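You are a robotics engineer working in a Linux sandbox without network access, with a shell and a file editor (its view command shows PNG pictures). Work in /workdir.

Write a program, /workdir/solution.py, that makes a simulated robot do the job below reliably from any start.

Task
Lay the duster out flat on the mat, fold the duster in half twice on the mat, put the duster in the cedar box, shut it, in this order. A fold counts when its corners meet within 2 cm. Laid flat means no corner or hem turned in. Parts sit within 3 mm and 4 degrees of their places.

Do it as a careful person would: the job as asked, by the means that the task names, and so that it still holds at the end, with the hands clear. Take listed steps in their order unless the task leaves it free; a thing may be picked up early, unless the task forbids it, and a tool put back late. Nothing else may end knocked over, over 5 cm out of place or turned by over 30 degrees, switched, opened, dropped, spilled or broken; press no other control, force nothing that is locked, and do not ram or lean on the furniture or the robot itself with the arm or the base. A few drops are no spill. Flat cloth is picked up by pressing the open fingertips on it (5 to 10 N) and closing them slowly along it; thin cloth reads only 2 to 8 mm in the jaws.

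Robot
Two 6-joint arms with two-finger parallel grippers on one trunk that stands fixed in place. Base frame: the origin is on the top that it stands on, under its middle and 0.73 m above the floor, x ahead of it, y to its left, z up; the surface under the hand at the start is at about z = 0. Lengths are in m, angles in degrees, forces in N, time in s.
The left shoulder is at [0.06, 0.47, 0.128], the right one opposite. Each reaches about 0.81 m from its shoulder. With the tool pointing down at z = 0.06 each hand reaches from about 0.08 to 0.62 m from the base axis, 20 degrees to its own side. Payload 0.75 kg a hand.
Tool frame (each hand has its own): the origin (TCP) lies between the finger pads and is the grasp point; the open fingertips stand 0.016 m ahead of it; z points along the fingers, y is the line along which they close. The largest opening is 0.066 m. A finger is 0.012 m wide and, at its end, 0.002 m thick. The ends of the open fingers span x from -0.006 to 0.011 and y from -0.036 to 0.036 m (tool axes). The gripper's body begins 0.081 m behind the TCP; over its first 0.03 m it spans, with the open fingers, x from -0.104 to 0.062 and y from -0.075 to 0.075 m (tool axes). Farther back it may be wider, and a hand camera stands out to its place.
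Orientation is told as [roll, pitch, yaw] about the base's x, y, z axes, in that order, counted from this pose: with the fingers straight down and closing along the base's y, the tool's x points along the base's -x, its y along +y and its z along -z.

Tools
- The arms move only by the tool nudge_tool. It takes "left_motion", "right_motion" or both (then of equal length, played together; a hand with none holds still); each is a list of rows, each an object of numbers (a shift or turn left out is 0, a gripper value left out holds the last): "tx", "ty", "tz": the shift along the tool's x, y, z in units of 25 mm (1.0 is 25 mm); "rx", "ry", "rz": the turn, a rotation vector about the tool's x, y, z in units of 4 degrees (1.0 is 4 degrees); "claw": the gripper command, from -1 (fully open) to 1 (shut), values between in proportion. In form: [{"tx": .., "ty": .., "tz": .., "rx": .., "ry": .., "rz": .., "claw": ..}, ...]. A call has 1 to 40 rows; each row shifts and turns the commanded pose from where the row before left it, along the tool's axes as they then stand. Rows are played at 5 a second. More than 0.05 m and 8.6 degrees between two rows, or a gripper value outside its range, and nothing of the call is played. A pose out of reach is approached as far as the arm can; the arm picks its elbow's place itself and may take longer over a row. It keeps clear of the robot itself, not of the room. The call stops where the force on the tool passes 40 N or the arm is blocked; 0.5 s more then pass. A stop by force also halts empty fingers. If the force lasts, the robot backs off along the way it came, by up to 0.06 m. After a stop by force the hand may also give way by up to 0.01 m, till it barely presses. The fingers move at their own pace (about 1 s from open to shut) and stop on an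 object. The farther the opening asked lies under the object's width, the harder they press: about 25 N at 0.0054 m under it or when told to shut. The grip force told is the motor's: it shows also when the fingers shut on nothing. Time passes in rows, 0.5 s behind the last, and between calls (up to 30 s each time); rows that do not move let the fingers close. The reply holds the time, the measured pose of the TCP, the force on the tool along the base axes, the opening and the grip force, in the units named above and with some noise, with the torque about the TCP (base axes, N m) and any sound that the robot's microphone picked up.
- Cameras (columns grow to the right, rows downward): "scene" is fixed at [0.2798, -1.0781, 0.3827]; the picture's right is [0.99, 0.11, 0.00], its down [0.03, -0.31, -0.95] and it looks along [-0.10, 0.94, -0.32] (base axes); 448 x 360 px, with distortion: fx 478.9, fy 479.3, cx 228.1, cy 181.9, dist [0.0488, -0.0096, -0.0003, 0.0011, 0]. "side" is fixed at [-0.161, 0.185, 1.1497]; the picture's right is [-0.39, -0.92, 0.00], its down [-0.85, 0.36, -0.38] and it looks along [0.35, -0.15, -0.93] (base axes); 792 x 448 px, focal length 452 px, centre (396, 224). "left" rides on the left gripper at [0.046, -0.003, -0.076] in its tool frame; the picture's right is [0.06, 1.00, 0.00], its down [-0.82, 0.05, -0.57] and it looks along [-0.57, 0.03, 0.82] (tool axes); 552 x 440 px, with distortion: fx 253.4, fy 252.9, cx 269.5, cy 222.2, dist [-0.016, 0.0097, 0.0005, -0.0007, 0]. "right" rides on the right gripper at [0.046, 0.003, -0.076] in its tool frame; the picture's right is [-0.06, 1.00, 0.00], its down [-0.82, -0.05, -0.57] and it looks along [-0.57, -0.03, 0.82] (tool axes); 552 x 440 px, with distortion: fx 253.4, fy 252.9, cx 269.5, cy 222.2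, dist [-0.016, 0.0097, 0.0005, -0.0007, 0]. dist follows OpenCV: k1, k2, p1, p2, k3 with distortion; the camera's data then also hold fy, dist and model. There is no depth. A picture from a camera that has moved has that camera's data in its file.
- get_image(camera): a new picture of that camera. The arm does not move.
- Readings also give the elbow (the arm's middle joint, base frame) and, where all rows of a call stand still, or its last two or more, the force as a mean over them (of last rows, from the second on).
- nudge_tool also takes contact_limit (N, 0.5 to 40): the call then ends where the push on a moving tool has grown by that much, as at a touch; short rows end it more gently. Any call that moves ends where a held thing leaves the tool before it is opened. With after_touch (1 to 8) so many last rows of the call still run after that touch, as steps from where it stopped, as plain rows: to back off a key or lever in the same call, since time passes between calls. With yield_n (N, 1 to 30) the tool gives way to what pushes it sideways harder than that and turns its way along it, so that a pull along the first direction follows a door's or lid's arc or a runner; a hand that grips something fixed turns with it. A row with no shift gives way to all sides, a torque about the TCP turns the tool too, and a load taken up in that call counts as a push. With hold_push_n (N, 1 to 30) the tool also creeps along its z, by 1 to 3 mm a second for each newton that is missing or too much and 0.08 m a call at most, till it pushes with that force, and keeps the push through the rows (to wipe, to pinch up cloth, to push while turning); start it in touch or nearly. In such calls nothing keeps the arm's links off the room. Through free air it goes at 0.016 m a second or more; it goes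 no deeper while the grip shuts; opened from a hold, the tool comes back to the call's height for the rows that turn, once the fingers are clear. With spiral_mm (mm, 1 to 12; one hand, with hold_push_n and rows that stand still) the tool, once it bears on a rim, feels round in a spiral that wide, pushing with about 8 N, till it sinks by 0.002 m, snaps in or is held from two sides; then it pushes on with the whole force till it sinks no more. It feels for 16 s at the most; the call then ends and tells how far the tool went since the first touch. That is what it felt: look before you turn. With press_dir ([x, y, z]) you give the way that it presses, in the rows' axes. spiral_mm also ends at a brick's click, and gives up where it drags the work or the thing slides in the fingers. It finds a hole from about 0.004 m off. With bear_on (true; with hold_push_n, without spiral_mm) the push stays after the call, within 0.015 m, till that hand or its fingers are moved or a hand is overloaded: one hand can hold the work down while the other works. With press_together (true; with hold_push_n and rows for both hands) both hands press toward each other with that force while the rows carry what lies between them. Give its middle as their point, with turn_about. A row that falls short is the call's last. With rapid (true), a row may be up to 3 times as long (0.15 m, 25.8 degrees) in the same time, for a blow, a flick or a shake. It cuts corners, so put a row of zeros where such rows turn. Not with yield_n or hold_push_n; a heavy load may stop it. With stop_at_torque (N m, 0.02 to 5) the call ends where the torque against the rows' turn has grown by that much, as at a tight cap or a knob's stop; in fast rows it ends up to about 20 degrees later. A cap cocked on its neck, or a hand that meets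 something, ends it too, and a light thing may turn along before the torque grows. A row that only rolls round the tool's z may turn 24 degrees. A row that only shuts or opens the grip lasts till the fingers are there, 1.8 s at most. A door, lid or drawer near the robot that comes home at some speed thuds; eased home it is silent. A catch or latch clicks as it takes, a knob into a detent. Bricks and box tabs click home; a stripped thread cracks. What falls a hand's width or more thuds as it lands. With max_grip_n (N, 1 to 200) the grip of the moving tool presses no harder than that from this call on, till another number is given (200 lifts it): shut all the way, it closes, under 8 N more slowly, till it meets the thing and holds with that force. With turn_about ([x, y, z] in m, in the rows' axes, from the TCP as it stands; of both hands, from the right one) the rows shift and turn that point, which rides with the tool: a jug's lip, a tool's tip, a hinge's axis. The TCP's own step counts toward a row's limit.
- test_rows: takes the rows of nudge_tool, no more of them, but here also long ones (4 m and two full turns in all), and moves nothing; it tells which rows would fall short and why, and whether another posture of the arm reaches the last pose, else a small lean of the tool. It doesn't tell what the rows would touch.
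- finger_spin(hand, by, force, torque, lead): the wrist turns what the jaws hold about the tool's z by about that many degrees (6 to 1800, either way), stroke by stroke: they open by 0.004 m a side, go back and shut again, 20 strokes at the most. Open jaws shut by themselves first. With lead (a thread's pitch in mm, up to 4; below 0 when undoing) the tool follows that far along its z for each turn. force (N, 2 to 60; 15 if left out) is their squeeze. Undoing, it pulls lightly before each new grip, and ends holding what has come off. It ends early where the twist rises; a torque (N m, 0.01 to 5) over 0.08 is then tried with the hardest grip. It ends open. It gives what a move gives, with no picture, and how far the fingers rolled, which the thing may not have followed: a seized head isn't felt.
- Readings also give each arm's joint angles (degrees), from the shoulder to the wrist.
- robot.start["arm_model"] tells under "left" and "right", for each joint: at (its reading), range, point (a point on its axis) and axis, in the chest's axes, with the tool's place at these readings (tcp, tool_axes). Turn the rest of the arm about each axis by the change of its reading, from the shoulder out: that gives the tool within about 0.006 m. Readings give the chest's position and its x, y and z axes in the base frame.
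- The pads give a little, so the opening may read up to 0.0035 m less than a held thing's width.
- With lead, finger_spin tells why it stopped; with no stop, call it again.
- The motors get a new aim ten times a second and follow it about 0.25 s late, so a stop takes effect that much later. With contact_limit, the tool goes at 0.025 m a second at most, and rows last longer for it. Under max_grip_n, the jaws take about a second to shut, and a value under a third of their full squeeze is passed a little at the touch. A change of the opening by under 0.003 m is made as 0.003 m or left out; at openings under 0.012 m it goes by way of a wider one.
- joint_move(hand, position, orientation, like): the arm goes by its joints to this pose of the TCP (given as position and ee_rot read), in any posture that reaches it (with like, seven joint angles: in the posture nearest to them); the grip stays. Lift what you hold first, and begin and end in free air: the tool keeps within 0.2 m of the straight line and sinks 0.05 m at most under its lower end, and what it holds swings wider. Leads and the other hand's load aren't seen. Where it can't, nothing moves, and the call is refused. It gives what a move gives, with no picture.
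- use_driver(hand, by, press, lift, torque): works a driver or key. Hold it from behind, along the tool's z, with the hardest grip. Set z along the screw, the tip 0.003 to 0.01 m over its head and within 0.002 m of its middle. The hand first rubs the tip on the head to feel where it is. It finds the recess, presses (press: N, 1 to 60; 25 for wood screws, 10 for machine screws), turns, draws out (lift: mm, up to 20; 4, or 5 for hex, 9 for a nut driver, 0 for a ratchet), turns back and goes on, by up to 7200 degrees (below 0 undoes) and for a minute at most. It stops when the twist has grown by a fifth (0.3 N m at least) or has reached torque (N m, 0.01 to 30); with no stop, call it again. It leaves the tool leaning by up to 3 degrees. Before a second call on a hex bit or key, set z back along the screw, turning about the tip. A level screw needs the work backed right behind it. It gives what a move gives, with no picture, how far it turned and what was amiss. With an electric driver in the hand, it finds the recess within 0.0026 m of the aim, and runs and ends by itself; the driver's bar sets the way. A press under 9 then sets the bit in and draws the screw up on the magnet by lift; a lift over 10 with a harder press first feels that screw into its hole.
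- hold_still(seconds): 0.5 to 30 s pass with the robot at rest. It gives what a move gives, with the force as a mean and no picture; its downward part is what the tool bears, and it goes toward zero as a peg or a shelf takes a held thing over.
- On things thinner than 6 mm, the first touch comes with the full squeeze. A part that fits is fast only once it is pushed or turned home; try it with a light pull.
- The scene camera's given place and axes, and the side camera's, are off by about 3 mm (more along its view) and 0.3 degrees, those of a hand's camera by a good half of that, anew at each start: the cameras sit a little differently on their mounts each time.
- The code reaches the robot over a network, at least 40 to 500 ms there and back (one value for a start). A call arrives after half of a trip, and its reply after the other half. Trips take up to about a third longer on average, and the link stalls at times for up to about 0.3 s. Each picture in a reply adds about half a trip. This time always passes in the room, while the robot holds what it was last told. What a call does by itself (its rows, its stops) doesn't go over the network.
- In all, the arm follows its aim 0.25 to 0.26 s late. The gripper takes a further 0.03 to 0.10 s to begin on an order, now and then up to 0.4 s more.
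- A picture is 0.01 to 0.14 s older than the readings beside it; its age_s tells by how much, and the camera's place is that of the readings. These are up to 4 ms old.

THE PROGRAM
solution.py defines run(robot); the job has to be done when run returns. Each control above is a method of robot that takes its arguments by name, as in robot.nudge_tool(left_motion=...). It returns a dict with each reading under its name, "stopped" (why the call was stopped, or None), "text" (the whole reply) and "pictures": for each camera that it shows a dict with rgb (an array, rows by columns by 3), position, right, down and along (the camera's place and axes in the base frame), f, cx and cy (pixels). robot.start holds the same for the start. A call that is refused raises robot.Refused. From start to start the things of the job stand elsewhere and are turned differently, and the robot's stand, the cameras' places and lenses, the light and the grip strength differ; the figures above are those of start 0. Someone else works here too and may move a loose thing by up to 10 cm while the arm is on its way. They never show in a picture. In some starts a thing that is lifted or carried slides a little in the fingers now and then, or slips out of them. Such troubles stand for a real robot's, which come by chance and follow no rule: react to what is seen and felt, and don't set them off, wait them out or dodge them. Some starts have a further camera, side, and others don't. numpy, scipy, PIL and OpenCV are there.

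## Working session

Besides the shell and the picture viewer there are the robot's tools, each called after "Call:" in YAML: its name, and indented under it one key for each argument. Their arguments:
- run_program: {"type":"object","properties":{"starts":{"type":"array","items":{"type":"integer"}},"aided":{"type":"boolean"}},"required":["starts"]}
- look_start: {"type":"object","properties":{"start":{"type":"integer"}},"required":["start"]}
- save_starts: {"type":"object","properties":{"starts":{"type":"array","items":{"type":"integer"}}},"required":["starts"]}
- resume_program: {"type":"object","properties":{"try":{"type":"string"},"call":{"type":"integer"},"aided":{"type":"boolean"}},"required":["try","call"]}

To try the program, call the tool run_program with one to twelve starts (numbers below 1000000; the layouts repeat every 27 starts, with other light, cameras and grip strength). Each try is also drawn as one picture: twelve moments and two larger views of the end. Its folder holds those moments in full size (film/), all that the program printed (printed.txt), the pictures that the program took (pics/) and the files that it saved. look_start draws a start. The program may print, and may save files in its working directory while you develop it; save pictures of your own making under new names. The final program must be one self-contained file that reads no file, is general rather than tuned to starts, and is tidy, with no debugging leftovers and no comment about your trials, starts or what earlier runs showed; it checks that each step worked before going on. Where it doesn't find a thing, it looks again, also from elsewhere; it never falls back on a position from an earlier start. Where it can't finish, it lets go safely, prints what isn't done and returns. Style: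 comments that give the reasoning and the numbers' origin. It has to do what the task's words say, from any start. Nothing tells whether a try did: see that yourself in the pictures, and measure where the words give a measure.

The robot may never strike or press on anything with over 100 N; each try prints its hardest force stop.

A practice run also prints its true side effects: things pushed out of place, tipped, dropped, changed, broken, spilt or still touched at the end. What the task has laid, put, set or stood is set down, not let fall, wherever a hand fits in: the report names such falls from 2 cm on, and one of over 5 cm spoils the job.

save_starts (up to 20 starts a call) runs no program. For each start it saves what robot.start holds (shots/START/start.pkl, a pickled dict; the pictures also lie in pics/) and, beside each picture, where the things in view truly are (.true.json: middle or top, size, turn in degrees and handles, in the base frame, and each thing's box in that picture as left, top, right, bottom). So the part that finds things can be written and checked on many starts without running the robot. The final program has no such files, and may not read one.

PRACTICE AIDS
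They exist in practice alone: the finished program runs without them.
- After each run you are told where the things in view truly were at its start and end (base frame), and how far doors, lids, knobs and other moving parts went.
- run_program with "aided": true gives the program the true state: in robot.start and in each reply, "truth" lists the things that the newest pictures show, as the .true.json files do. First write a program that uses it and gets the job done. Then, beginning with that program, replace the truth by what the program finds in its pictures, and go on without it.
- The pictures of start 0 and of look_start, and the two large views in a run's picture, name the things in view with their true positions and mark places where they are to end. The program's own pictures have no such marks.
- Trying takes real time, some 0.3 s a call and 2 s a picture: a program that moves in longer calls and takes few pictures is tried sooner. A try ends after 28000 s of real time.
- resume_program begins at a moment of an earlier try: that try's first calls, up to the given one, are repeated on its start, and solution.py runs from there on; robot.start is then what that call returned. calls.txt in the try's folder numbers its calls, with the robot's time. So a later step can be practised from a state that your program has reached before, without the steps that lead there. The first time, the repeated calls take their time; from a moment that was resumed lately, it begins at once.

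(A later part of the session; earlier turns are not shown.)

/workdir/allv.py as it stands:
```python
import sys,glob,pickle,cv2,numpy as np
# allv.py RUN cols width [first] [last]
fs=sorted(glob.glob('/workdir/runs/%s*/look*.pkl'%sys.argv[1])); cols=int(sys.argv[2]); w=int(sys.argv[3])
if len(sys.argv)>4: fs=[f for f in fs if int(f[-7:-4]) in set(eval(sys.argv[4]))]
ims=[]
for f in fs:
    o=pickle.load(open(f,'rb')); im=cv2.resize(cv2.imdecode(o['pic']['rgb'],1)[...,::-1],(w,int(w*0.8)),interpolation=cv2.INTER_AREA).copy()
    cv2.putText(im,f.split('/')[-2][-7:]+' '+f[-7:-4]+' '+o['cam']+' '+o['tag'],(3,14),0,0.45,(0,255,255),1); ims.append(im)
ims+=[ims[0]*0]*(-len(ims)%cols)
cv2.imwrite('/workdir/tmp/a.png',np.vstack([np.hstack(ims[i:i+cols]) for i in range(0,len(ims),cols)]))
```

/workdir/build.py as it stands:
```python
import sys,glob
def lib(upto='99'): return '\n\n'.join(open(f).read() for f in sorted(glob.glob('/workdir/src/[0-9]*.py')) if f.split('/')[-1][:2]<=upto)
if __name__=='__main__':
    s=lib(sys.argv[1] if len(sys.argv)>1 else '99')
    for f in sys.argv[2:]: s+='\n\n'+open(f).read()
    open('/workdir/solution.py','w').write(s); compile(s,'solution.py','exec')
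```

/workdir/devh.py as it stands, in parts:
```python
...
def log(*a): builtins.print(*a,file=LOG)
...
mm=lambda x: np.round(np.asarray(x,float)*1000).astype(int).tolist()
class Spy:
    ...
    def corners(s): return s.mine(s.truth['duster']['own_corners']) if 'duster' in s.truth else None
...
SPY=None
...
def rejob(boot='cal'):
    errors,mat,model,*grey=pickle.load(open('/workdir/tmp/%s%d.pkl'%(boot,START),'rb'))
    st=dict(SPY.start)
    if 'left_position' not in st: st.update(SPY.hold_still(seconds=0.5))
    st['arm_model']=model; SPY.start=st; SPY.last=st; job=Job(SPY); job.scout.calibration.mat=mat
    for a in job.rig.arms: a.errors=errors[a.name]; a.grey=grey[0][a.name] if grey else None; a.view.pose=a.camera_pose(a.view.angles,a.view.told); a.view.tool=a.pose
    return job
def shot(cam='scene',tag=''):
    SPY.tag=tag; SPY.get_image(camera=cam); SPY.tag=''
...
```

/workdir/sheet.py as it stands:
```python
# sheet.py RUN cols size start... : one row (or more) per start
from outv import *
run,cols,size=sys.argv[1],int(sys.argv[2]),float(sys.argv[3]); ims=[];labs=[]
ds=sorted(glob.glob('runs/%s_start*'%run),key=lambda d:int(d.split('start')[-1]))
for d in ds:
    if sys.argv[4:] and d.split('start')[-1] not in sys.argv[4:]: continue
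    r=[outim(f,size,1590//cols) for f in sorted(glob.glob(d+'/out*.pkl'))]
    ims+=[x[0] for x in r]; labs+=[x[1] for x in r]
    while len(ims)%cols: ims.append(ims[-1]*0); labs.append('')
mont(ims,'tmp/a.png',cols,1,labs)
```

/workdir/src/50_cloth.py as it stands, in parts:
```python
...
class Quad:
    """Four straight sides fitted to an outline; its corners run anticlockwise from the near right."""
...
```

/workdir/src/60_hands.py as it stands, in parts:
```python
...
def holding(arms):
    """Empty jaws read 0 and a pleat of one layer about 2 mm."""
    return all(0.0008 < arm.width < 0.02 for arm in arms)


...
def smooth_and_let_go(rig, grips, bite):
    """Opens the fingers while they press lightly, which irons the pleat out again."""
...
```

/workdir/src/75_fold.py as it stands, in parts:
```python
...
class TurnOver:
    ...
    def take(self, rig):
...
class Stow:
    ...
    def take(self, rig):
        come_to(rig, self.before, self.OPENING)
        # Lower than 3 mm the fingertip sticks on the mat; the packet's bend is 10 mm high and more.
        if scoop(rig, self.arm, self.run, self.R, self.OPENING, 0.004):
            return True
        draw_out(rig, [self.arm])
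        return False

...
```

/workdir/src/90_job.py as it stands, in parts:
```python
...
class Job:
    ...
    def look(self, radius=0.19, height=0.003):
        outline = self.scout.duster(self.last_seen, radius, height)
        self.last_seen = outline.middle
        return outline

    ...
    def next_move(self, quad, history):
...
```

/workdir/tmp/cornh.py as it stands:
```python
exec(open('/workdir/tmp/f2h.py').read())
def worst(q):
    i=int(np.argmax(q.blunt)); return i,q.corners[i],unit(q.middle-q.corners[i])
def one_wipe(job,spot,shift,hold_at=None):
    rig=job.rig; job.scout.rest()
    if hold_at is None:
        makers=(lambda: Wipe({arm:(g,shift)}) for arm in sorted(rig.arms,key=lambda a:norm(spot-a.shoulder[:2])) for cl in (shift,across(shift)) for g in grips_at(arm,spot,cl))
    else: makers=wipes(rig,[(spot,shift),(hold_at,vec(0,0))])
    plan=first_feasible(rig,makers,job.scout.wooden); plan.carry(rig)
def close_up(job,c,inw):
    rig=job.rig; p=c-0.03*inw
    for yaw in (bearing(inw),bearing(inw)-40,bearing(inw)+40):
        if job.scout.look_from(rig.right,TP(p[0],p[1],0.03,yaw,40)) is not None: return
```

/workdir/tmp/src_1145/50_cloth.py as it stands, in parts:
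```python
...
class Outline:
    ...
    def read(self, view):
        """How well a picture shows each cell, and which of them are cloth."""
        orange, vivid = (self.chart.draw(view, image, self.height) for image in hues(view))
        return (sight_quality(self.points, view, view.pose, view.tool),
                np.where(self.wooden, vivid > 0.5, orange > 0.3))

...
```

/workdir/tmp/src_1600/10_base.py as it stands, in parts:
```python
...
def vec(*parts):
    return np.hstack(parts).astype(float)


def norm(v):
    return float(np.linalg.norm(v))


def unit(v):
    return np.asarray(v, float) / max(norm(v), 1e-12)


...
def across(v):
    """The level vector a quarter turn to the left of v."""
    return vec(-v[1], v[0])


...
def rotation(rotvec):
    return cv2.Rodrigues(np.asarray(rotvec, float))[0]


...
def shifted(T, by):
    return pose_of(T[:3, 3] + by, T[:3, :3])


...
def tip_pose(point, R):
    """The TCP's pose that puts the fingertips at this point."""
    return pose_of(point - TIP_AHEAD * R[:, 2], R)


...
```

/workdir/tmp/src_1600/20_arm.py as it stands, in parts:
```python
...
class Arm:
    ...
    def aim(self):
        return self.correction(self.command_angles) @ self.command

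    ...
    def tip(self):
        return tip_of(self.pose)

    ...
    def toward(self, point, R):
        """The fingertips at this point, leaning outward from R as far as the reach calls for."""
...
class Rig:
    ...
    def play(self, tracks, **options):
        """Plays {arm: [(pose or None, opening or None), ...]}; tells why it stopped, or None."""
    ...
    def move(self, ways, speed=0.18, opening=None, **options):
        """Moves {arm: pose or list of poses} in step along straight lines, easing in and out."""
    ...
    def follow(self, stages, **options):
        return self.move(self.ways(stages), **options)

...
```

Call:
resume_program:
  try: "060_start34"
  call: 205
  aided: true

```text
start 34: the program ran to its end; ended at 472 s after 41 calls; force stops 1, the hardest at 59 N; side effects: none; picture: runs/074_start34/film.png
truly, at the start (base frame, m): duster middle [0.351, -0.476, 0.016], its own corners [[0.375, -0.588, 0.01], [0.303, -0.555, 0.001], [0.333, -0.337, 0.002], [0.419, -0.521, 0.001]], 33% lying open; mat top [0.158, -0.131, 0.0], turned 90.0 degrees; duster box top [0.288, 0.204, 0.017], turned -180.0 degrees; cedar lid middle [0.063, 0.204, 0.027], turned -90.0 degrees; cedar box middle [0.288, 0.204, 0.035], turned -90.0 degrees; cedar box job board middle [0.183, 0.204, 0.006], turned -90.0 degrees
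truly, at the end (base frame, m): duster middle [0.254, -0.183, 0.002], its own corners [[0.114, -0.302, 0.001], [0.127, -0.036, 0.002], [0.385, -0.059, 0.005], [0.346, -0.285, 0.001]], 91% lying open; mat top [0.158, -0.131, 0.0], turned 90.0 degrees; duster box top [0.288, 0.204, 0.017], turned -180.0 degrees; cedar lid middle [0.063, 0.204, 0.027], turned -90.0 degrees; cedar box middle [0.288, 0.204, 0.035], turned -90.0 degrees; cedar box job board middle [0.183, 0.204, 0.006], turned -90.0 degrees
```

```bash
cd /workdir; cat runs/074_start34/log.txt | cut -c1-300 | grep -v "^ #.* look"; python3 allv.py 074_start34 4 400
```

```text
 #4 t404.4 r 7 [0.0945, -0.1502, 0.3139] [0.0, 12.0, -1.0] F [3.4, 11.4, 7.5] w 0.0657 0.1   
 #7 t408.1 r 7 [0.2202, 0.0034, 0.2476] [0.7, 11.6, -1.0] F [-8.3, -19.0, -9.4] w 0.0657 0.1   
QUAD 1 x t408 #8 open 1.02 mid [204, -141] sides [273, 274, 271, 273] diag [387, 384] blunt [1, 27, 3, 3] tip [106, 163, 105, 102] stray 19 true sides [272, 275, 243, 246] diag [392, 337] open 0.99 top 0.007 z[1, 1, 5, 2]
 #10 t414.5 r 21 [0.3605, -0.2831, 0.0412] [0.8, -42.2, 131.2] F [11.1, 4.1, -5.1] w 0.0657 0.1   
 #12 t419.0 r 15 [0.2718, -0.2667, 0.2087] [3.1, 0.1, 48.1] F [-0.1, 0.5, -5.9] w 0.0657 0.1   
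PLAN Wipe tried 1 tests 1 cpu 0.0 0
 #14 t421.7 l 6 [0.2706, 0.2764, 0.2182] [1.9, 0.0, -48.4] F [5.6, -7.0, 4.0] w 0.0 16.0   
 #14 t421.7 r 6 [0.3196, -0.2457, 0.0511] [2.5, -1.2, 41.5] F [1.8, 1.3, 4.1] w 0.0 16.3   
 #15 t423.0 r 2 [0.3168, -0.2485, 0.0465] [1.9, -0.3, 40.9] F [1.6, 1.0, 2.5] w 0.0 16.6   
 #16 t424.9 r 5 [0.316, -0.2487, 0.019] [1.8, -0.3, 40.8] F [1.0, 0.4, 8.2] w 0.0 16.1   
 #17 t428.0 r 11 [0.2843, -0.2162, 0.0189] [1.6, -0.2, 40.4] F [5.1, 1.5, 7.8] w 0.0 17.0 {'hold_push_n': 3.5}  
 #18 t430.2 r 6 [0.2758, -0.2159, 0.1135] [1.6, 1.8, 41.2] F [0.9, 0.5, -6.2] w 0.0 16.5   
ACT x t430 #18
 #20 t433.1 r 7 [0.1363, -0.2693, 0.3092] [1.9, -7.6, 43.9] F [1.5, 1.0, -5.9] w 0.066 0.1   
 #23 t436.8 r 6 [0.0618, -0.104, 0.3117] [1.0, 11.8, 44.0] F [-0.5, -12.7, -9.2] w 0.066 0.0   
QUAD 2 x t437 #24 open 0.98 mid [203, -141] sides [267, 268, 271, 274] diag [388, 375] blunt [2, 42, 3, 3] tip [105, 141, 98, 105] stray 35 true sides [272, 275, 225, 229] diag [392, 306] open 0.95 top 0.019 z[1, 1, 5, 2]
 #26 t442.3 r 17 [0.348, -0.2762, 0.0456] [0.6, -41.4, 131.4] F [1.7, -0.3, 4.1] w 0.066 0.0   
 #28 t446.8 r 15 [0.265, -0.2628, 0.2058] [2.7, 1.1, 48.3] F [0.9, 0.7, -5.8] w 0.066 0.0   
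PLAN Wipe tried 2 tests 1 cpu 0.1 0
 #30 t452.6 l 21 [0.1583, -0.0881, 0.0518] [-0.1, -2.3, 1.2] F [0.9, -5.1, 4.8] w 0.0 16.6   
 #30 t452.6 r 21 [0.2724, -0.2073, 0.0474] [-1.4, -1.5, 177.1] F [1.8, 0.8, 5.1] w 0.0 14.7   
 #31 t453.9 l 2 [0.1581, -0.089, 0.0435] [0.4, -2.1, 1.4] F [-3.5, 23.6, -1.7] w 0.0 16.4   
 #31 t453.9 r 2 [0.2736, -0.2093, 0.0454] [-0.9, -1.5, 176.8] F [-1.0, -1.0, 2.3] w 0.0 14.4   
 #32 t455.8 l 5 [0.1586, -0.0923, 0.0253] [-0.1, -2.1, 1.4] F [0.9, -4.7, 4.4] w 0.0 16.6   
 #32 t455.8 r 5 [0.2751, -0.2094, 0.0199] [-1.0, -1.3, 176.7] F [1.6, 2.0, 4.5] w 0.0 14.8   
 #33 t460.3 l 18 [0.1705, -0.093, 0.019] [-1.1, -2.4, 2.5] F [2.9, -4.1, 6.2] w 0.0 16.9 {'hold_push_n': 3.5}  
 #33 t460.3 r 18 [0.3293, -0.261, 0.0179] [-1.9, -1.7, 178.4] F [-12.2, 3.6, 9.9] w 0.0 14.6 {'hold_push_n': 3.5}  
 #34 t462.4 l 6 [0.1597, -0.0911, 0.1203] [0.2, -2.0, 1.9] F [-4.0, 23.3, -3.8] w 0.0 16.5   
 #34 t462.4 r 6 [0.3384, -0.2776, 0.1156] [-0.6, -2.7, 177.0] F [1.5, 0.2, -6.4] w 0.0 14.5   
ACT x t462 #34
 #37 t467.5 l 14 [0.2677, 0.2701, 0.2127] [1.5, 1.5, -49.3] F [6.9, -7.7, 4.3] w 0.066 0.0   
 #37 t467.5 r 14 [0.2074, -0.2769, 0.3076] [1.6, -10.1, 86.1] F [0.8, 0.4, -5.5] w 0.066 0.0   
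 #40 t471.6 r 9 [0.4118, -0.1066, 0.178] [1.2, 9.5, 86.4] F [-14.1, -15.3, -7.0] w 0.066 0.2   
QUAD 3 x t472 #41 open 0.94 mid [252, -187] sides [268, 263, 261, 263] diag [353, 392] blunt [2, 39, 2, 3] tip [106, 160, 105, 105] stray 26 true sides [266, 259, 229, 233] diag [364, 332] open 0.91 top 0.017 z[1, 1, 5, 2]
END t472 #41
```

View /workdir/tmp/a.png

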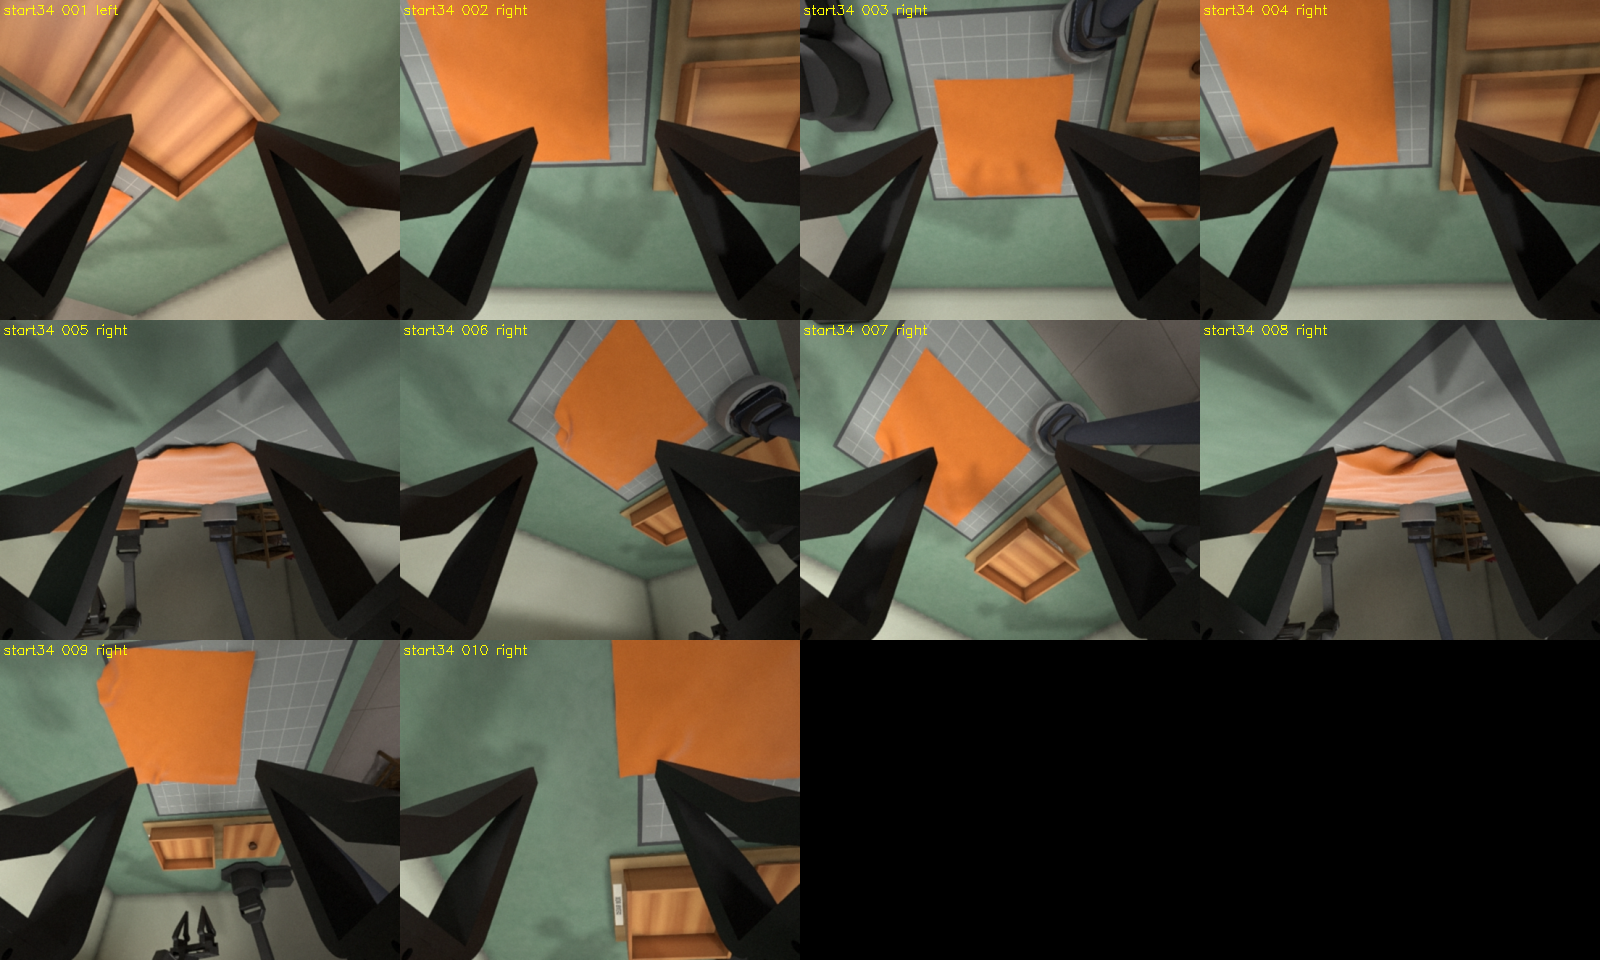

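```bash
cd /workdir && python3 - <<'E'
import pickle,cv2,numpy as np
def im(r,n,x0,y0,x1,y1,k):
    o=pickle.load(open('runs/%s/look%03d.pkl'%(r,n),'rb')); a=cv2.imdecode(o['pic']['rgb'],1)[...,::-1][y0:y1,x0:x1]
    a=(255*(a/255.)**0.6).astype(np.uint8)
    return cv2.resize(a,None,fx=k,fy=k,interpolation=cv2.INTER_CUBIC)
cv2.imwrite('tmp/a.png',np.vstack([im('074_start34',5,160,140,400,240,5),im('074_start34',8,160,140,400,240,5)]))
E
```

```text
(no output)
```

View /workdir/tmp/a.png

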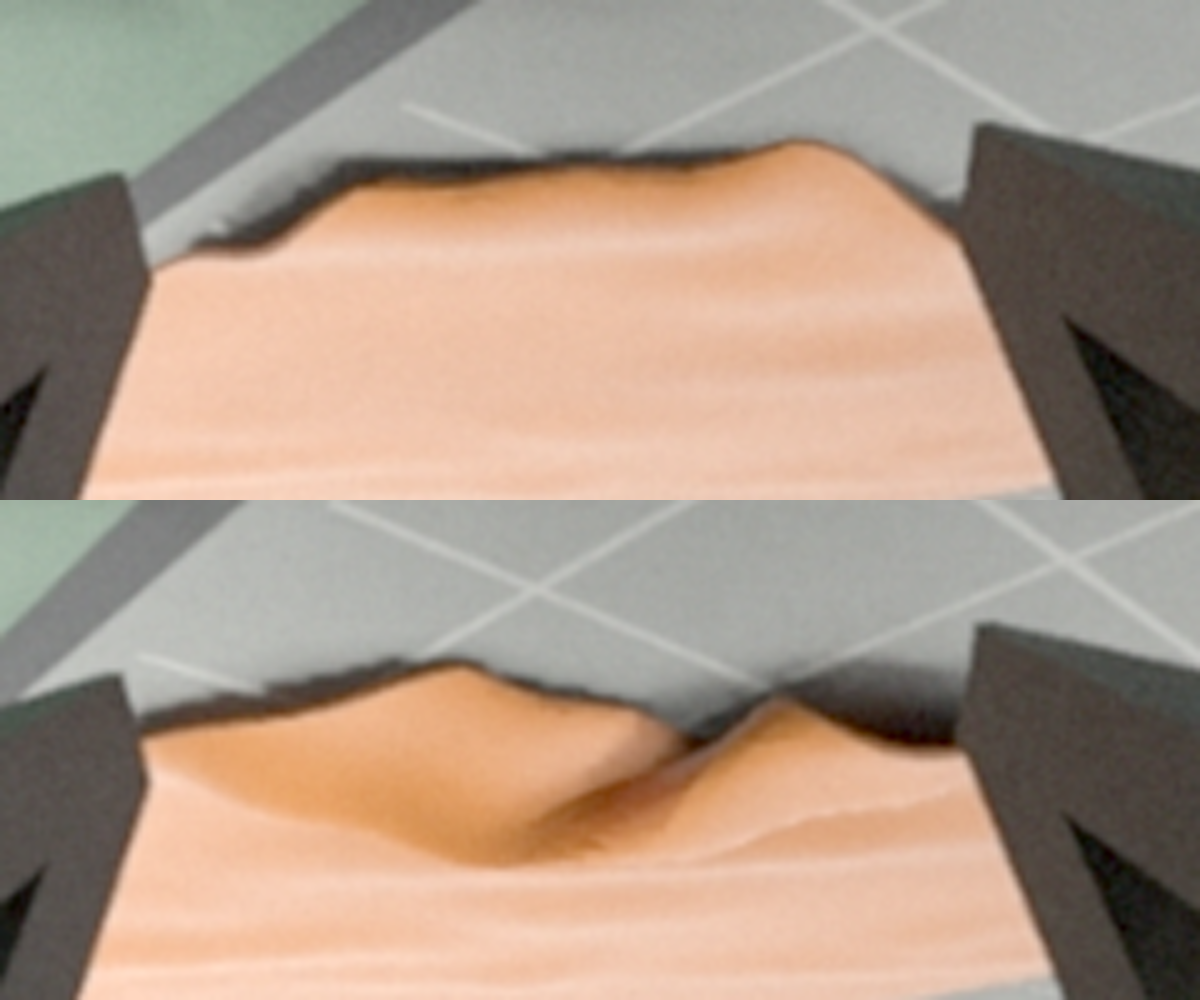

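```bash
cd /workdir && cat >> tmp/cornh.py <<'E'
def sides(): c=SPY.corners(); return mm([norm(c[i]-c[(i+1)%4]) for i in range(4)]+[norm(c[0]-c[2]),norm(c[1]-c[3])])
def shake(rig,arms,offs):
    return rig.play({a:[(shifted(a.aim,vec(o)),None) for o in offs] for a in arms},rapid=True)
E
cat > exp.py <<'E'
exec(open('/workdir/tmp/cornh.py').read())
def main():
    job=rejob(); rig=job.rig; SPY.kind='x'
    job.last_seen=vec(0.21,-0.14); q=Quad(job.look())
    kind,plan=job.next_move(q,['hem'])
    plan.take(rig); rig.follow(plan.up,speed=0.16); arms=list(plan.grips)
    rig.move({a:a.toward(vec(a.tip[0]-0.1,a.tip[1],0.36),a.aim[:3,:3]) for a in arms}); shot(tag='hung'); log('SIDES',sides())
    X=lambda l:[(x,0,0) for x in l]; Z=lambda l:[(0,0,x) for x in l]
    for tag,offs in (('x08',X([0.05,0,-0.05,0]*3+[0,0,0,0])),('x04',X([0.05,-0.05]*4+[0]*5)),('z04',Z([0.04,-0.06]*4+[0]*5)),('x06',X([0.07,0,-0.07]*4+[0]*5)),('z08',Z([0.06,0.06,-0.07,-0.07]*3+[0]*5))):
        r=shake(rig,arms,offs); shot(tag=tag); log('SIDES',tag,r,sides(),[a.width for a in arms])
        if not holding(arms): return
    rig.follow(plan.up[-1:]+plan.down[:-1],speed=0.3,rapid=True); rig.follow(plan.down[-1:],speed=0.1); smooth_and_let_go(rig,plan.turned,plan.bite)
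    q=Quad(job.look())
E
python3 build.py 99 devh.py exp.py
```

```text
(no output)
```

Call:
resume_program:
  try: "060_start34"
  call: 205
  aided: true

```text
start 34: the program ran to its end; ended at 412 s after 9 calls; force stops 0; side effects: none; picture: runs/075_start34/film.png
truly, at the start (base frame, m): duster middle [0.351, -0.476, 0.016], its own corners [[0.375, -0.588, 0.01], [0.303, -0.555, 0.001], [0.333, -0.337, 0.002], [0.419, -0.521, 0.001]], 33% lying open; mat top [0.158, -0.131, 0.0], turned 90.0 degrees; duster box top [0.288, 0.204, 0.017], turned -180.0 degrees; cedar lid middle [0.063, 0.204, 0.027], turned -90.0 degrees; cedar box middle [0.288, 0.204, 0.035], turned -90.0 degrees; cedar box job board middle [0.183, 0.204, 0.006], turned -90.0 degrees
truly, at the end (base frame, m): duster middle [0.205, -0.137, 0.001], its own corners [[0.066, -0.276, 0.001], [0.067, -0.004, 0.002], [0.342, 0.002, 0.005], [0.309, -0.239, 0.001]], 99% lying open; mat top [0.158, -0.131, 0.0], turned 90.0 degrees; duster box top [0.288, 0.204, 0.017], turned -180.0 degrees; cedar lid middle [0.063, 0.204, 0.027], turned -90.0 degrees; cedar box middle [0.288, 0.204, 0.035], turned -90.0 degrees; cedar box job board middle [0.183, 0.204, 0.006], turned -90.0 degrees
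```

```bash
cd /workdir; cat runs/075_start34/log.txt | cut -c1-300 | grep -v "^ #.* look" | tail -42; python3 allv.py 075_start34 4 400 "range(5,20)"
```

```text
 #4 t404.4 r 7 [0.0948, -0.15, 0.3147] [0.2, 12.0, -0.9] F [3.0, 11.0, 7.0] w 0.0657 0.1   
 #7 t408.4 r 7 [0.2157, 0.0057, 0.2469] [0.5, 11.8, -0.7] F [-0.8, -1.7, 0.9] w 0.0657 0.2   
QUAD 1 x t408 #8 open 1.02 mid [204, -140] sides [273, 274, 271, 273] diag [387, 383] blunt [1, 27, 3, 3] tip [106, 169, 105, 102] stray 19 true sides [272, 275, 243, 246] diag [392, 337] open 0.99 top 0.007 z[1, 1, 5, 2]
HEMS [(0.5, 266, -90), (0.6, 270, -179), (2.7, 231, 90), (2.9, 234, 0)]
 #9 t411.8 r 9 [0.2729, -0.2636, 0.2148] [3.1, -0.2, 48.0] F [7.5, 7.0, 3.6] w 0.0657 0.1   
CRASH Traceback (most recent call last):
  File "solution.py", line 2091, in run
    try: main()
         ~~~~^^
  File "solution.py", line 2140, in main
    kind,plan=job.next_move(q,['hem'])
              ~~~~~~~~~~~~~^^^^^^^^^^^
  File "solution.py", line 2013, in <lambda>
    old=getattr(owner,name); setattr(owner,name,lambda *a,**k: f(old,*a,**k)); return f
                                                               ~^^^^^^^^^^^^
  File "solution.py", line 2030, in _
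    kind,plan=old(job,q,*a); SPY.kind=kind; return kind,plan
              ~~~^^^^^^^^^^
  File "solution.py", line 1815, in next_move
    for kind, makers in moves:
                        ^^^^^
  File "solution.py", line 1796, in ways_to_spread
    doubt += 1.5 * (abs(wrap(way - self.hem_laid)) < 45)
                             ~~~~^~~~~~~~~~~~~~~
TypeError: unsupported operand type(s) for -: 'float' and 'NoneType'

END t412 #9Traceback (most recent call last):
  File "/workdir/allv.py", line 9, in <module>
    ims+=[ims[0]*0]*(-len(ims)%cols)
          ~~~^^^
IndexError: list index out of range
```

View /workdir/tmp/a.png

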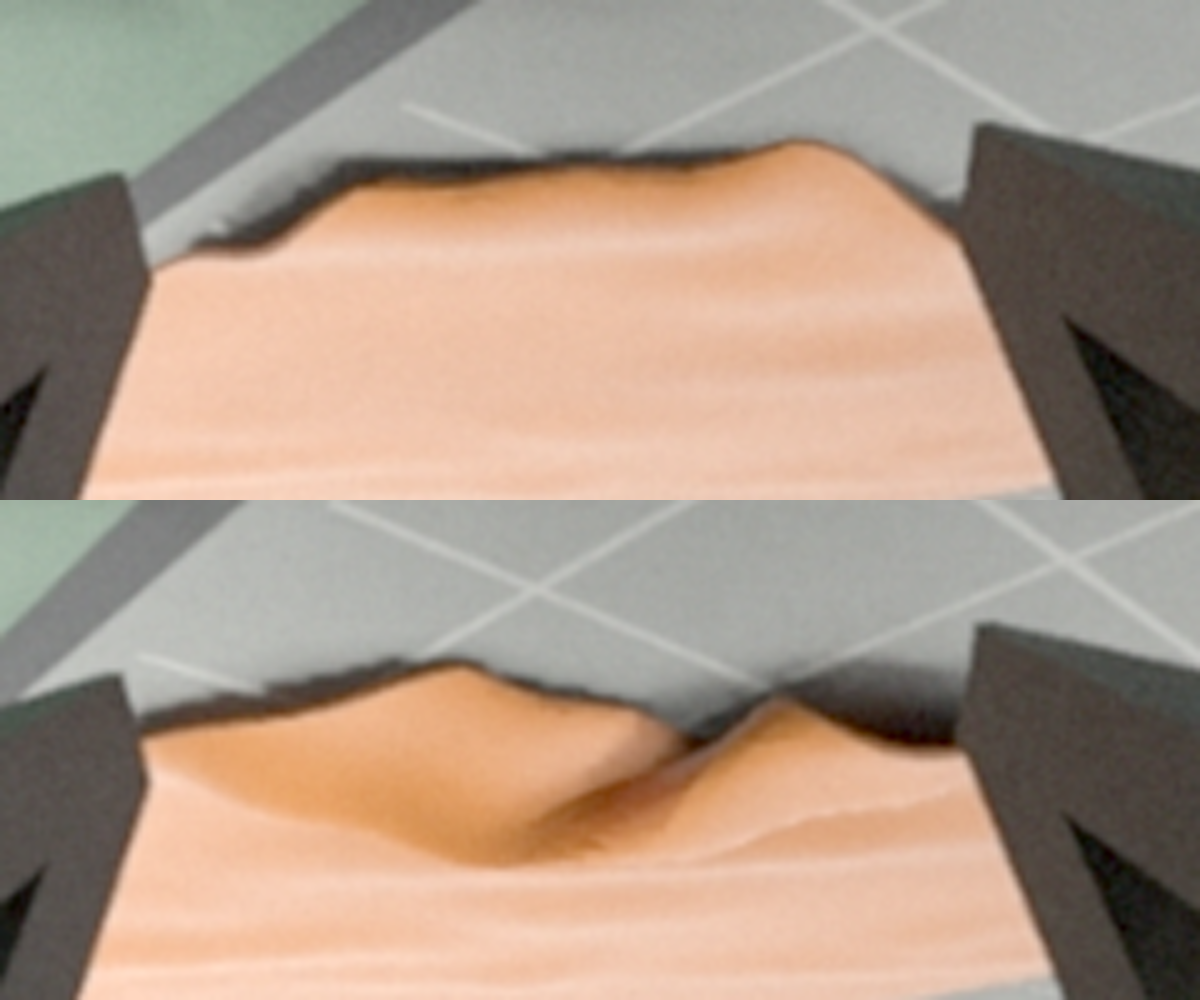

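```bash
cd /workdir && sed -i "s/job.next_move(q,\['hem'\])/job.next_move(q,[])/" exp.py && python3 build.py 99 devh.py exp.py
```

```text
(no output)
```

Call:
resume_program:
  try: "060_start34"
  call: 205
  aided: true

```text
start 34: the program ran to its end; ended at 471 s after 43 calls; force stops 0; side effects: none; picture: runs/076_start34/film.png
truly, at the start (base frame, m): duster middle [0.351, -0.476, 0.016], its own corners [[0.375, -0.588, 0.01], [0.303, -0.555, 0.001], [0.333, -0.337, 0.002], [0.419, -0.521, 0.001]], 33% lying open; mat top [0.158, -0.131, 0.0], turned 90.0 degrees; duster box top [0.288, 0.204, 0.017], turned -180.0 degrees; cedar lid middle [0.063, 0.204, 0.027], turned -90.0 degrees; cedar box middle [0.288, 0.204, 0.035], turned -90.0 degrees; cedar box job board middle [0.183, 0.204, 0.006], turned -90.0 degrees
truly, at the end (base frame, m): duster middle [0.212, -0.137, 0.001], its own corners [[0.072, -0.277, 0.001], [0.074, -0.002, 0.002], [0.348, 0.002, 0.005], [0.317, -0.239, 0.001]], 100% lying open; mat top [0.158, -0.131, 0.0], turned 90.0 degrees; duster box top [0.288, 0.204, 0.017], turned -180.0 degrees; cedar lid middle [0.063, 0.204, 0.027], turned -90.0 degrees; cedar box middle [0.288, 0.204, 0.035], turned -90.0 degrees; cedar box job board middle [0.183, 0.204, 0.006], turned -90.0 degrees
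```

```bash
cd /workdir; cat runs/076_start34/log.txt | cut -c1-300 | grep -v "^ #.* look" | tail -42; python3 allv.py 076_start34 4 400 "range(5,20)"
```

```text
 #15 t421.7 r 6 [0.078, -0.2452, 0.0328] [0.1, 1.9, -6.3] F [0.75, 1.12, 5.23] w 0.0437 0.0   
 #16 t423.6 l 5 [0.0825, -0.0364, 0.0197] [-0.5, -1.4, 5.5] F [0.24, -2.58, 4.84] w 0.044 0.1   
 #16 t423.6 r 5 [0.0779, -0.2456, 0.018] [0.1, 1.8, -6.4] F [1.0, 0.84, 6.4] w 0.0437 0.1   
 #17 t425.4 l 4 [0.0825, -0.0366, 0.0193] [-0.7, -1.4, 5.5] F [0.32, -6.29, 9.25] w 0.044 0.2   
 #17 t425.4 r 4 [0.078, -0.2453, 0.0177] [0.2, 1.8, -6.3] F [0.03, -1.94, 15.13] w 0.0437 0.0   
 #18 t433.3 l 11 [0.0833, -0.0548, 0.0195] [-0.6, -1.4, 5.6] F [0.11, 11.86, 6.66] w 0.0028 5.4   
 #18 t433.3 r 11 [0.0781, -0.2272, 0.0173] [0.5, 1.8, -6.5] F [0.26, -9.13, 17.47] w 0.0037 6.2   
 #19 t438.2 l 20 [0.4503, -0.047, 0.2771] [-35.9, -23.7, 8.9] F [14.1, -18.2, 9.1] w 0.0028 5.1   
 #19 t438.2 r 20 [0.4567, -0.2307, 0.285] [3.8, 1.3, -0.9] F [-16.2, -8.1, -10.7] w 0.0028 4.8   
 #20 t440.6 l 6 [0.3507, -0.0481, 0.3625] [-35.6, -23.8, 8.8] F [1.2, -3.2, -4.3] w 0.0028 5.3   
 #20 t440.6 r 6 [0.362, -0.2309, 0.3671] [4.7, 0.1, -0.6] F [5.4, 3.6, -0.5] w 0.0028 4.0   
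SIDES [161, 220, 245, 208, 314, 268]
 #22 t442.5 l 16 [0.3628, -0.0434, 0.3761] [-37.1, -24.2, 9.5] F [-3.7, 6.8, -4.6] w 0.0028 5.7 {'rapid': True}  ['left hand out of reach, approached as far as the arm can: row 1 (row 1: the arm is stretched; short by 0.035 m and 0.0 degrees)', 'right hand out of reach, approached as far as the arm 
 #22 t442.5 r 16 [0.3962, -0.2288, 0.3758] [5.5, -1.1, 0.4] F [-13.9, -6.2, -14.4] w 0.0028 4.4 {'rapid': True}  ['left hand out of reach, approached as far as the arm can: row 1 (row 1: the arm is stretched; short by 0.035 m and 0.0 degrees)', 'right hand out of reach, approached as far as the arm 
SIDES x08 out of reach [165, 216, 238, 207, 309, 269] [0.0028, 0.0028]
 #24 t444.3 l 13 [0.365, -0.043, 0.3759] [-37.2, -24.2, 9.4] F [-3.9, 4.2, -2.6] w 0.0028 5.3 {'rapid': True}  ['left hand out of reach, approached as far as the arm can: row 1 (row 1: the arm is stretched; short by 0.047 m and 0.0 degrees)', 'right hand out of reach, approached as far as the arm ca
 #24 t444.3 r 13 [0.3992, -0.2284, 0.375] [5.5, -1.1, 0.4] F [-13.9, -6.7, -13.8] w 0.0028 4.8 {'rapid': True}  ['left hand out of reach, approached as far as the arm can: row 1 (row 1: the arm is stretched; short by 0.047 m and 0.0 degrees)', 'right hand out of reach, approached as far as the arm c
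SIDES x04 out of reach [165, 218, 241, 206, 312, 268] [0.0028, 0.0028]
 #26 t446.1 l 13 [0.3646, -0.0424, 0.3775] [-37.3, -24.3, 9.4] F [-1.8, 3.5, -2.6] w 0.0028 5.1 {'rapid': True}  ['left hand out of reach, approached as far as the arm can: row 1 (row 1: the arm is stretched; short by 0.038 m and 0.0 degrees)', 'right hand out of reach, approached as far as the arm 
 #26 t446.1 r 13 [0.4001, -0.2281, 0.3749] [5.6, -1.3, 0.6] F [6.5, 7.1, 9.1] w 0.0028 4.7 {'rapid': True}  ['left hand out of reach, approached as far as the arm can: row 1 (row 1: the arm is stretched; short by 0.038 m and 0.0 degrees)', 'right hand out of reach, approached as far as the arm can: 
SIDES z04 out of reach [166, 219, 245, 206, 313, 271] [0.0028, 0.0028]
 #28 t448.2 l 17 [0.3681, -0.0453, 0.3679] [-36.5, -24.0, 8.9] F [2.8, -7.3, -0.2] w 0.0028 4.8 {'rapid': True}  ['left hand out of reach, approached as far as the arm can: row 1 (row 1: the arm is stretched; short by 0.067 m and 0.0 degrees)', 'right hand out of reach, approached as far as the arm 
 #28 t448.2 r 17 [0.4019, -0.2304, 0.3749] [5.6, -1.3, 0.3] F [-4.9, -1.6, -3.0] w 0.0028 5.1 {'rapid': True}  ['left hand out of reach, approached as far as the arm can: row 1 (row 1: the arm is stretched; short by 0.067 m and 0.0 degrees)', 'right hand out of reach, approached as far as the arm ca
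SIDES x06 out of reach [165, 217, 249, 207, 315, 271] [0.0028, 0.0028]
 #30 t450.1 l 17 [0.3684, -0.0437, 0.3696] [-36.6, -24.0, 9.1] F [-1.2, 0.9, -5.7] w 0.0028 5.0 {'rapid': True}  ['left hand out of reach, approached as far as the arm can: row 1 (row 1: the arm is stretched; short by 0.058 m and 0.0 degrees)', 'right hand out of reach, approached as far as the arm 
 #30 t450.1 r 17 [0.4033, -0.2298, 0.3747] [5.7, -1.5, 0.4] F [-9.8, -3.7, -10.5] w 0.0028 4.6 {'rapid': True}  ['left hand out of reach, approached as far as the arm can: row 1 (row 1: the arm is stretched; short by 0.058 m and 0.0 degrees)', 'right hand out of reach, approached as far as the arm c
SIDES z08 out of reach [165, 218, 248, 206, 315, 270] [0.0028, 0.0028]
 #32 t453.9 l 11 [0.1235, -0.0598, 0.0485] [-0.3, 12.9, 0.9] F [4.9, -20.8, -1.6] w 0.0028 5.2 {'rapid': True}  
 #32 t453.9 r 11 [0.1201, -0.2328, 0.0516] [2.2, 16.2, -3.3] F [0.3, 2.0, 4.1] w 0.0028 4.6 {'rapid': True}  
 #33 t455.6 l 4 [0.1009, -0.0622, 0.0331] [-1.3, 15.2, 1.3] F [1.5, -8.3, 2.5] w 0.0028 5.0   
 #33 t455.6 r 4 [0.099, -0.2327, 0.0292] [1.8, 18.3, -4.0] F [1.6, 1.6, 5.0] w 0.0028 4.8   
 #34 t457.3 l 4 [0.1007, -0.063, 0.0256] [-2.0, 15.1, 0.9] F [0.6, -2.5, 5.0] w 0.0028 5.3   
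 #34 t457.3 r 4 [0.0987, -0.2335, 0.0217] [1.8, 18.3, -3.9] F [1.6, 1.0, 4.5] w 0.0028 5.2   
 #35 t460.1 l 9 [0.0949, -0.045, 0.0187] [-2.5, 15.8, 0.9] F [2.3, -15.9, 8.4] w 0.0437 0.0 {'hold_push_n': 3.5}  
 #35 t460.1 r 9 [0.0965, -0.2485, 0.0199] [2.7, 18.3, -4.2] F [1.9, 11.2, 8.9] w 0.0428 0.0 {'hold_push_n': 3.5}  
 #36 t462.2 l 6 [0.0953, -0.0388, 0.1031] [0.4, 15.8, 1.5] F [0.6, 0.8, -6.7] w 0.0443 0.2   
 #36 t462.2 r 6 [0.0932, -0.2581, 0.1186] [1.0, 19.3, -3.4] F [0.2, 0.4, -6.3] w 0.0437 0.1   
 #39 t466.1 l 10 [0.2734, 0.2726, 0.2143] [1.7, 0.7, -48.9] F [7.2, -7.3, 3.3] w 0.066 0.2   
 #39 t466.1 r 10 [0.0826, -0.1567, 0.3103] [-1.1, 12.3, -1.1] F [-1.3, -9.2, -9.0] w 0.0657 0.1   
 #42 t469.8 r 6 [0.2095, -0.0043, 0.2369] [-1.1, 12.4, -0.8] F [-7.5, -19.1, -10.2] w 0.0657 0.1   
QUAD 2 hem t470 #43 open 1.04 mid [211, -140] sides [277, 274, 273, 274] diag [390, 387] blunt [2, 28, 1, 3] tip [105, 169, 95, 105] stray 20 true sides [275, 274, 243, 248] diag [392, 339] open 1.0 top 0.008 z[1, 1, 5, 2]
END t470 #43
```

View /workdir/tmp/a.png

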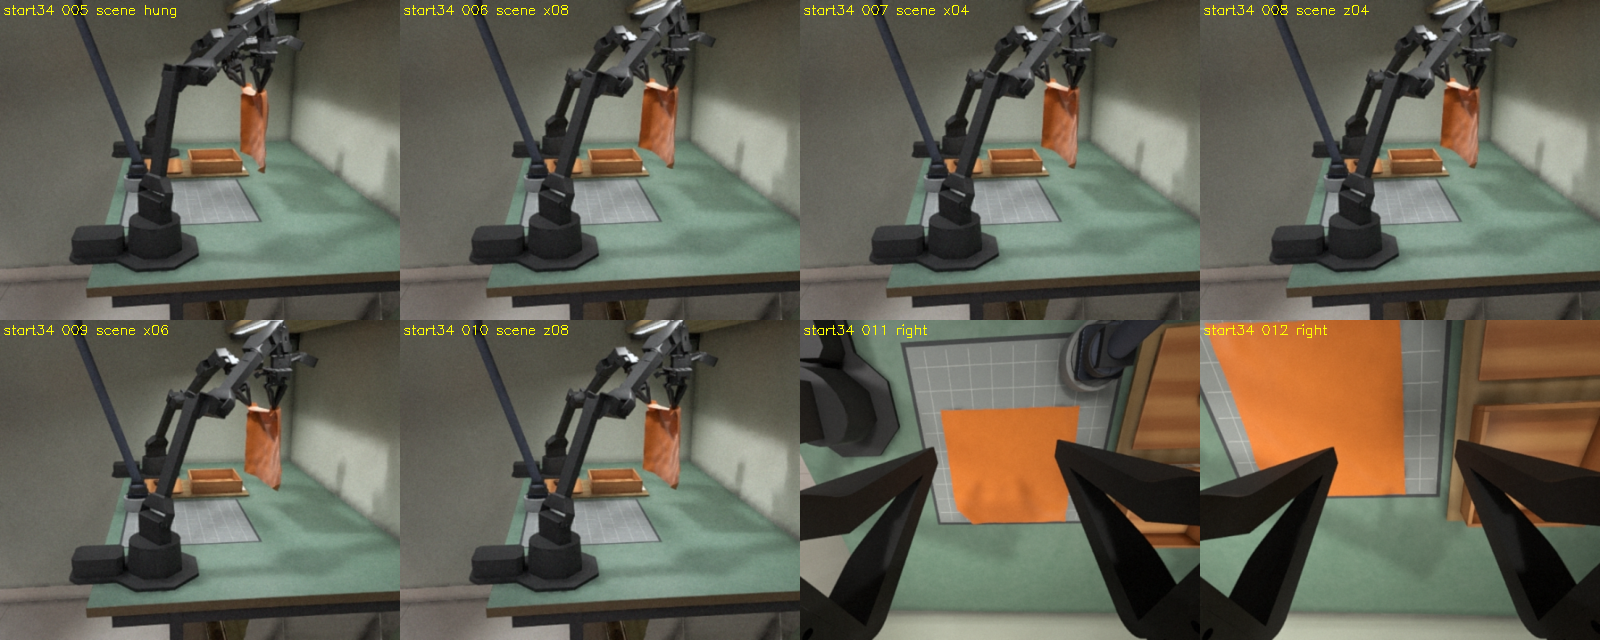

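```bash
cd /workdir && python3 - <<'E'
s=open('exp.py').read()
s=s.replace("rig.move({a:a.toward(vec(a.tip[0]-0.1,a.tip[1],0.36),a.aim[:3,:3]) for a in arms})","rig.move({a:tip_pose(vec(0.24,a.tip[1],0.3),rotation(-vec(across(unit((vec(0.24,a.tip[1],0.3)-a.shoulder)[:2])),0)*np.radians(12))@a.aim[:3,:3]) for a in arms})")
s=s.replace("Z([0.04,-0.06]*4+[0]*5)","Z([0.05,-0.03]*4+[0]*5)").replace("Z([0.06,0.06,-0.07,-0.07]*3+[0]*5)","Z([0.06,0.06,-0.04,-0.04]*3+[0]*5)")
open('exp.py','w').write(s)
E
python3 build.py 99 devh.py exp.py
```

```text
(no output)
```

Call:
resume_program:
  try: "060_start34"
  call: 205
  aided: true

```text
start 34: the program ran to its end; ended at 486 s after 43 calls; force stops 0; side effects: none; picture: runs/077_start34/film.png
truly, at the start (base frame, m): duster middle [0.351, -0.476, 0.016], its own corners [[0.375, -0.588, 0.01], [0.303, -0.555, 0.001], [0.333, -0.337, 0.002], [0.419, -0.521, 0.001]], 33% lying open; mat top [0.158, -0.131, 0.0], turned 90.0 degrees; duster box top [0.288, 0.204, 0.017], turned -180.0 degrees; cedar lid middle [0.063, 0.204, 0.027], turned -90.0 degrees; cedar box middle [0.288, 0.204, 0.035], turned -90.0 degrees; cedar box job board middle [0.183, 0.204, 0.006], turned -90.0 degrees
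truly, at the end (base frame, m): duster middle [0.207, -0.135, 0.002], its own corners [[0.345, -0.275, 0.001], [0.072, -0.271, 0.003], [0.068, -0.002, 0.001], [0.312, -0.034, 0.001]], 98% lying open; mat top [0.158, -0.131, 0.0], turned 90.0 degrees; duster box top [0.288, 0.204, 0.017], turned -180.0 degrees; cedar lid middle [0.063, 0.204, 0.027], turned -90.0 degrees; cedar box middle [0.288, 0.204, 0.035], turned -90.0 degrees; cedar box job board middle [0.183, 0.204, 0.006], turned -90.0 degrees
```

```bash
cd /workdir; cat runs/077_start34/log.txt | cut -c1-260 | grep -v "^ #.* look" | tail -36; python3 allv.py 077_start34 4 400 "range(5,20)"
```

```text
 #18 t434.0 r 11 [0.1162, -0.0144, 0.0181] [1.8, -0.5, 88.9] F [-1.08, -9.22, 6.51] w 0.0031 3.0   
 #19 t439.4 l 21 [0.4483, -0.0464, 0.2702] [-34.3, -24.0, 8.3] F [14.8, -21.6, 8.1] w 0.0028 4.0   
 #19 t439.4 r 21 [0.4569, -0.2348, 0.2854] [-2.4, -1.4, 179.0] F [-16.6, -7.9, -11.6] w 0.0031 2.7   
 #20 t441.9 l 8 [0.2295, -0.0446, 0.305] [-48.6, -26.3, 14.3] F [2.9, -15.7, 5.5] w 0.0028 4.2   
 #20 t441.9 r 8 [0.2382, -0.24, 0.3151] [-11.7, 5.0, 178.2] F [6.3, 6.1, 6.9] w 0.0031 3.0   
SIDES [218, 180, 232, 210, 316, 275]
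 #22 t446.7 l 16 [0.2307, -0.04, 0.3092] [-48.5, -26.5, 14.3] F [-1.96, 6.95, -4.74] w 0.0025 3.8 {'rapid': True}  
 #22 t446.7 r 16 [0.2359, -0.2393, 0.3168] [-11.4, 5.2, 178.1] F [-4.56, -4.74, -6.91] w 0.0031 2.8 {'rapid': True}  
SIDES x08 None [216, 183, 236, 208, 319, 275] [0.0025, 0.0031]
 #24 t450.9 l 13 [0.2323, -0.0448, 0.3086] [-48.4, -26.5, 14.3] F [0.23, -5.09, 0.25] w 0.0025 4.2 {'rapid': True}  
 #24 t450.9 r 13 [0.2354, -0.2433, 0.3164] [-11.4, 5.2, 178.1] F [-4.69, -4.56, -5.96] w 0.0031 3.2 {'rapid': True}  
SIDES x04 None [215, 182, 234, 202, 316, 271] [0.0025, 0.0031]
 #26 t455.0 l 13 [0.2285, -0.0427, 0.3003] [-48.1, -26.7, 14.0] F [0.09, -0.11, -6.49] w 0.0025 3.9 {'rapid': True}  
 #26 t455.0 r 13 [0.2344, -0.2361, 0.3151] [-11.1, 4.9, 178.4] F [0.17, 0.53, -5.5] w 0.0031 2.6 {'rapid': True}  
SIDES z04 None [213, 177, 234, 200, 308, 275] [0.0025, 0.0031]
 #28 t460.1 l 17 [0.2305, -0.0424, 0.3108] [-48.9, -26.5, 14.3] F [-1.95, 6.78, -4.38] w 0.0025 3.6 {'rapid': True}  
 #28 t460.1 r 17 [0.2383, -0.2392, 0.317] [-11.3, 4.9, 178.2] F [-4.38, -4.76, -5.59] w 0.0031 3.0 {'rapid': True}  
SIDES x06 None [215, 182, 244, 189, 308, 281] [0.0025, 0.0031]
 #30 t465.1 l 17 [0.2328, -0.0396, 0.2986] [-48.1, -26.6, 14.0] F [0.33, -0.32, -6.44] w 0.0025 3.8 {'rapid': True}  
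 #30 t465.1 r 17 [0.2379, -0.2404, 0.316] [-11.7, 5.2, 177.9] F [-4.27, -4.1, -7.15] w 0.0031 2.9 {'rapid': True}  
SIDES z08 None [212, 184, 242, 186, 299, 285] [0.0025, 0.0031]
 #32 t469.4 l 13 [0.1175, -0.0526, 0.053] [0.6, 13.0, 1.0] F [1.1, -5.1, 3.7] w 0.0025 4.0 {'rapid': True}  
 #32 t469.4 r 13 [0.1188, -0.2329, 0.0551] [-1.5, -16.6, 177.4] F [1.2, 0.9, 4.5] w 0.0031 3.1 {'rapid': True}  
 #33 t471.2 l 4 [0.0969, -0.0533, 0.0314] [0.3, 15.1, 1.1] F [0.8, -3.3, 4.8] w 0.0025 3.6   
 #33 t471.2 r 4 [0.0949, -0.2319, 0.0335] [-1.0, -18.8, 177.0] F [1.7, -0.4, 4.5] w 0.0031 2.8   
 #34 t472.6 l 3 [0.0957, -0.0533, 0.0203] [0.2, 15.2, 1.1] F [1.3, -3.9, 4.6] w 0.0025 3.6   
 #34 t472.6 r 3 [0.0952, -0.2307, 0.0227] [-1.0, -18.9, 177.0] F [1.1, 1.0, 5.9] w 0.0031 2.9   
 #35 t475.4 l 9 [0.092, -0.0363, 0.0178] [-0.7, 15.6, 0.8] F [2.7, -18.4, 7.8] w 0.0431 0.1 {'hold_push_n': 3.5}  
 #35 t475.4 r 9 [0.0937, -0.2462, 0.0219] [-2.2, -18.9, 177.2] F [3.3, 10.3, 8.5] w 0.0425 0.0 {'hold_push_n': 3.5}  
 #36 t477.6 l 6 [0.0925, -0.0297, 0.1045] [2.7, 15.7, 2.0] F [0.5, -1.2, -7.4] w 0.044 0.1   
 #36 t477.6 r 6 [0.0908, -0.2543, 0.1195] [-0.5, -19.7, 177.3] F [1.0, 0.7, -7.3] w 0.0437 0.1   
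 #39 t482.4 l 14 [0.2734, 0.2734, 0.2161] [1.6, 1.0, -48.7] F [7.9, -7.7, 4.0] w 0.066 0.1   
 #39 t482.4 r 14 [0.2019, -0.2727, 0.3072] [2.9, -9.8, 88.7] F [1.3, 1.7, -6.6] w 0.0657 0.1   
 #42 t485.7 r 5 [0.2319, -0.1504, 0.3083] [2.8, -9.6, 88.2] F [-5.1, -8.7, -6.3] w 0.0657 0.1   
QUAD 2 hem t486 #43 open 1.01 mid [206, -138] sides [271, 272, 271, 269] diag [378, 388] blunt [1, 4, 25, 5] tip [105, 115, 164, 127] stray 17 true sides [273, 269, 246, 243] diag [389, 337] open 0.98 top 0.014 z[3, 1, 1, 1]
END t486 #43
```

```bash
cd /workdir && ls runs | cut -c1-3 | uniq -c | awk '$1>3' ; python3 sheet.py 049 11 0.46 2>&1 | tail -3
```

```text
     12 005
      4 006
      6 007
     12 029
      6 030
      8 035
      6 042
     12 049
     12 060
```

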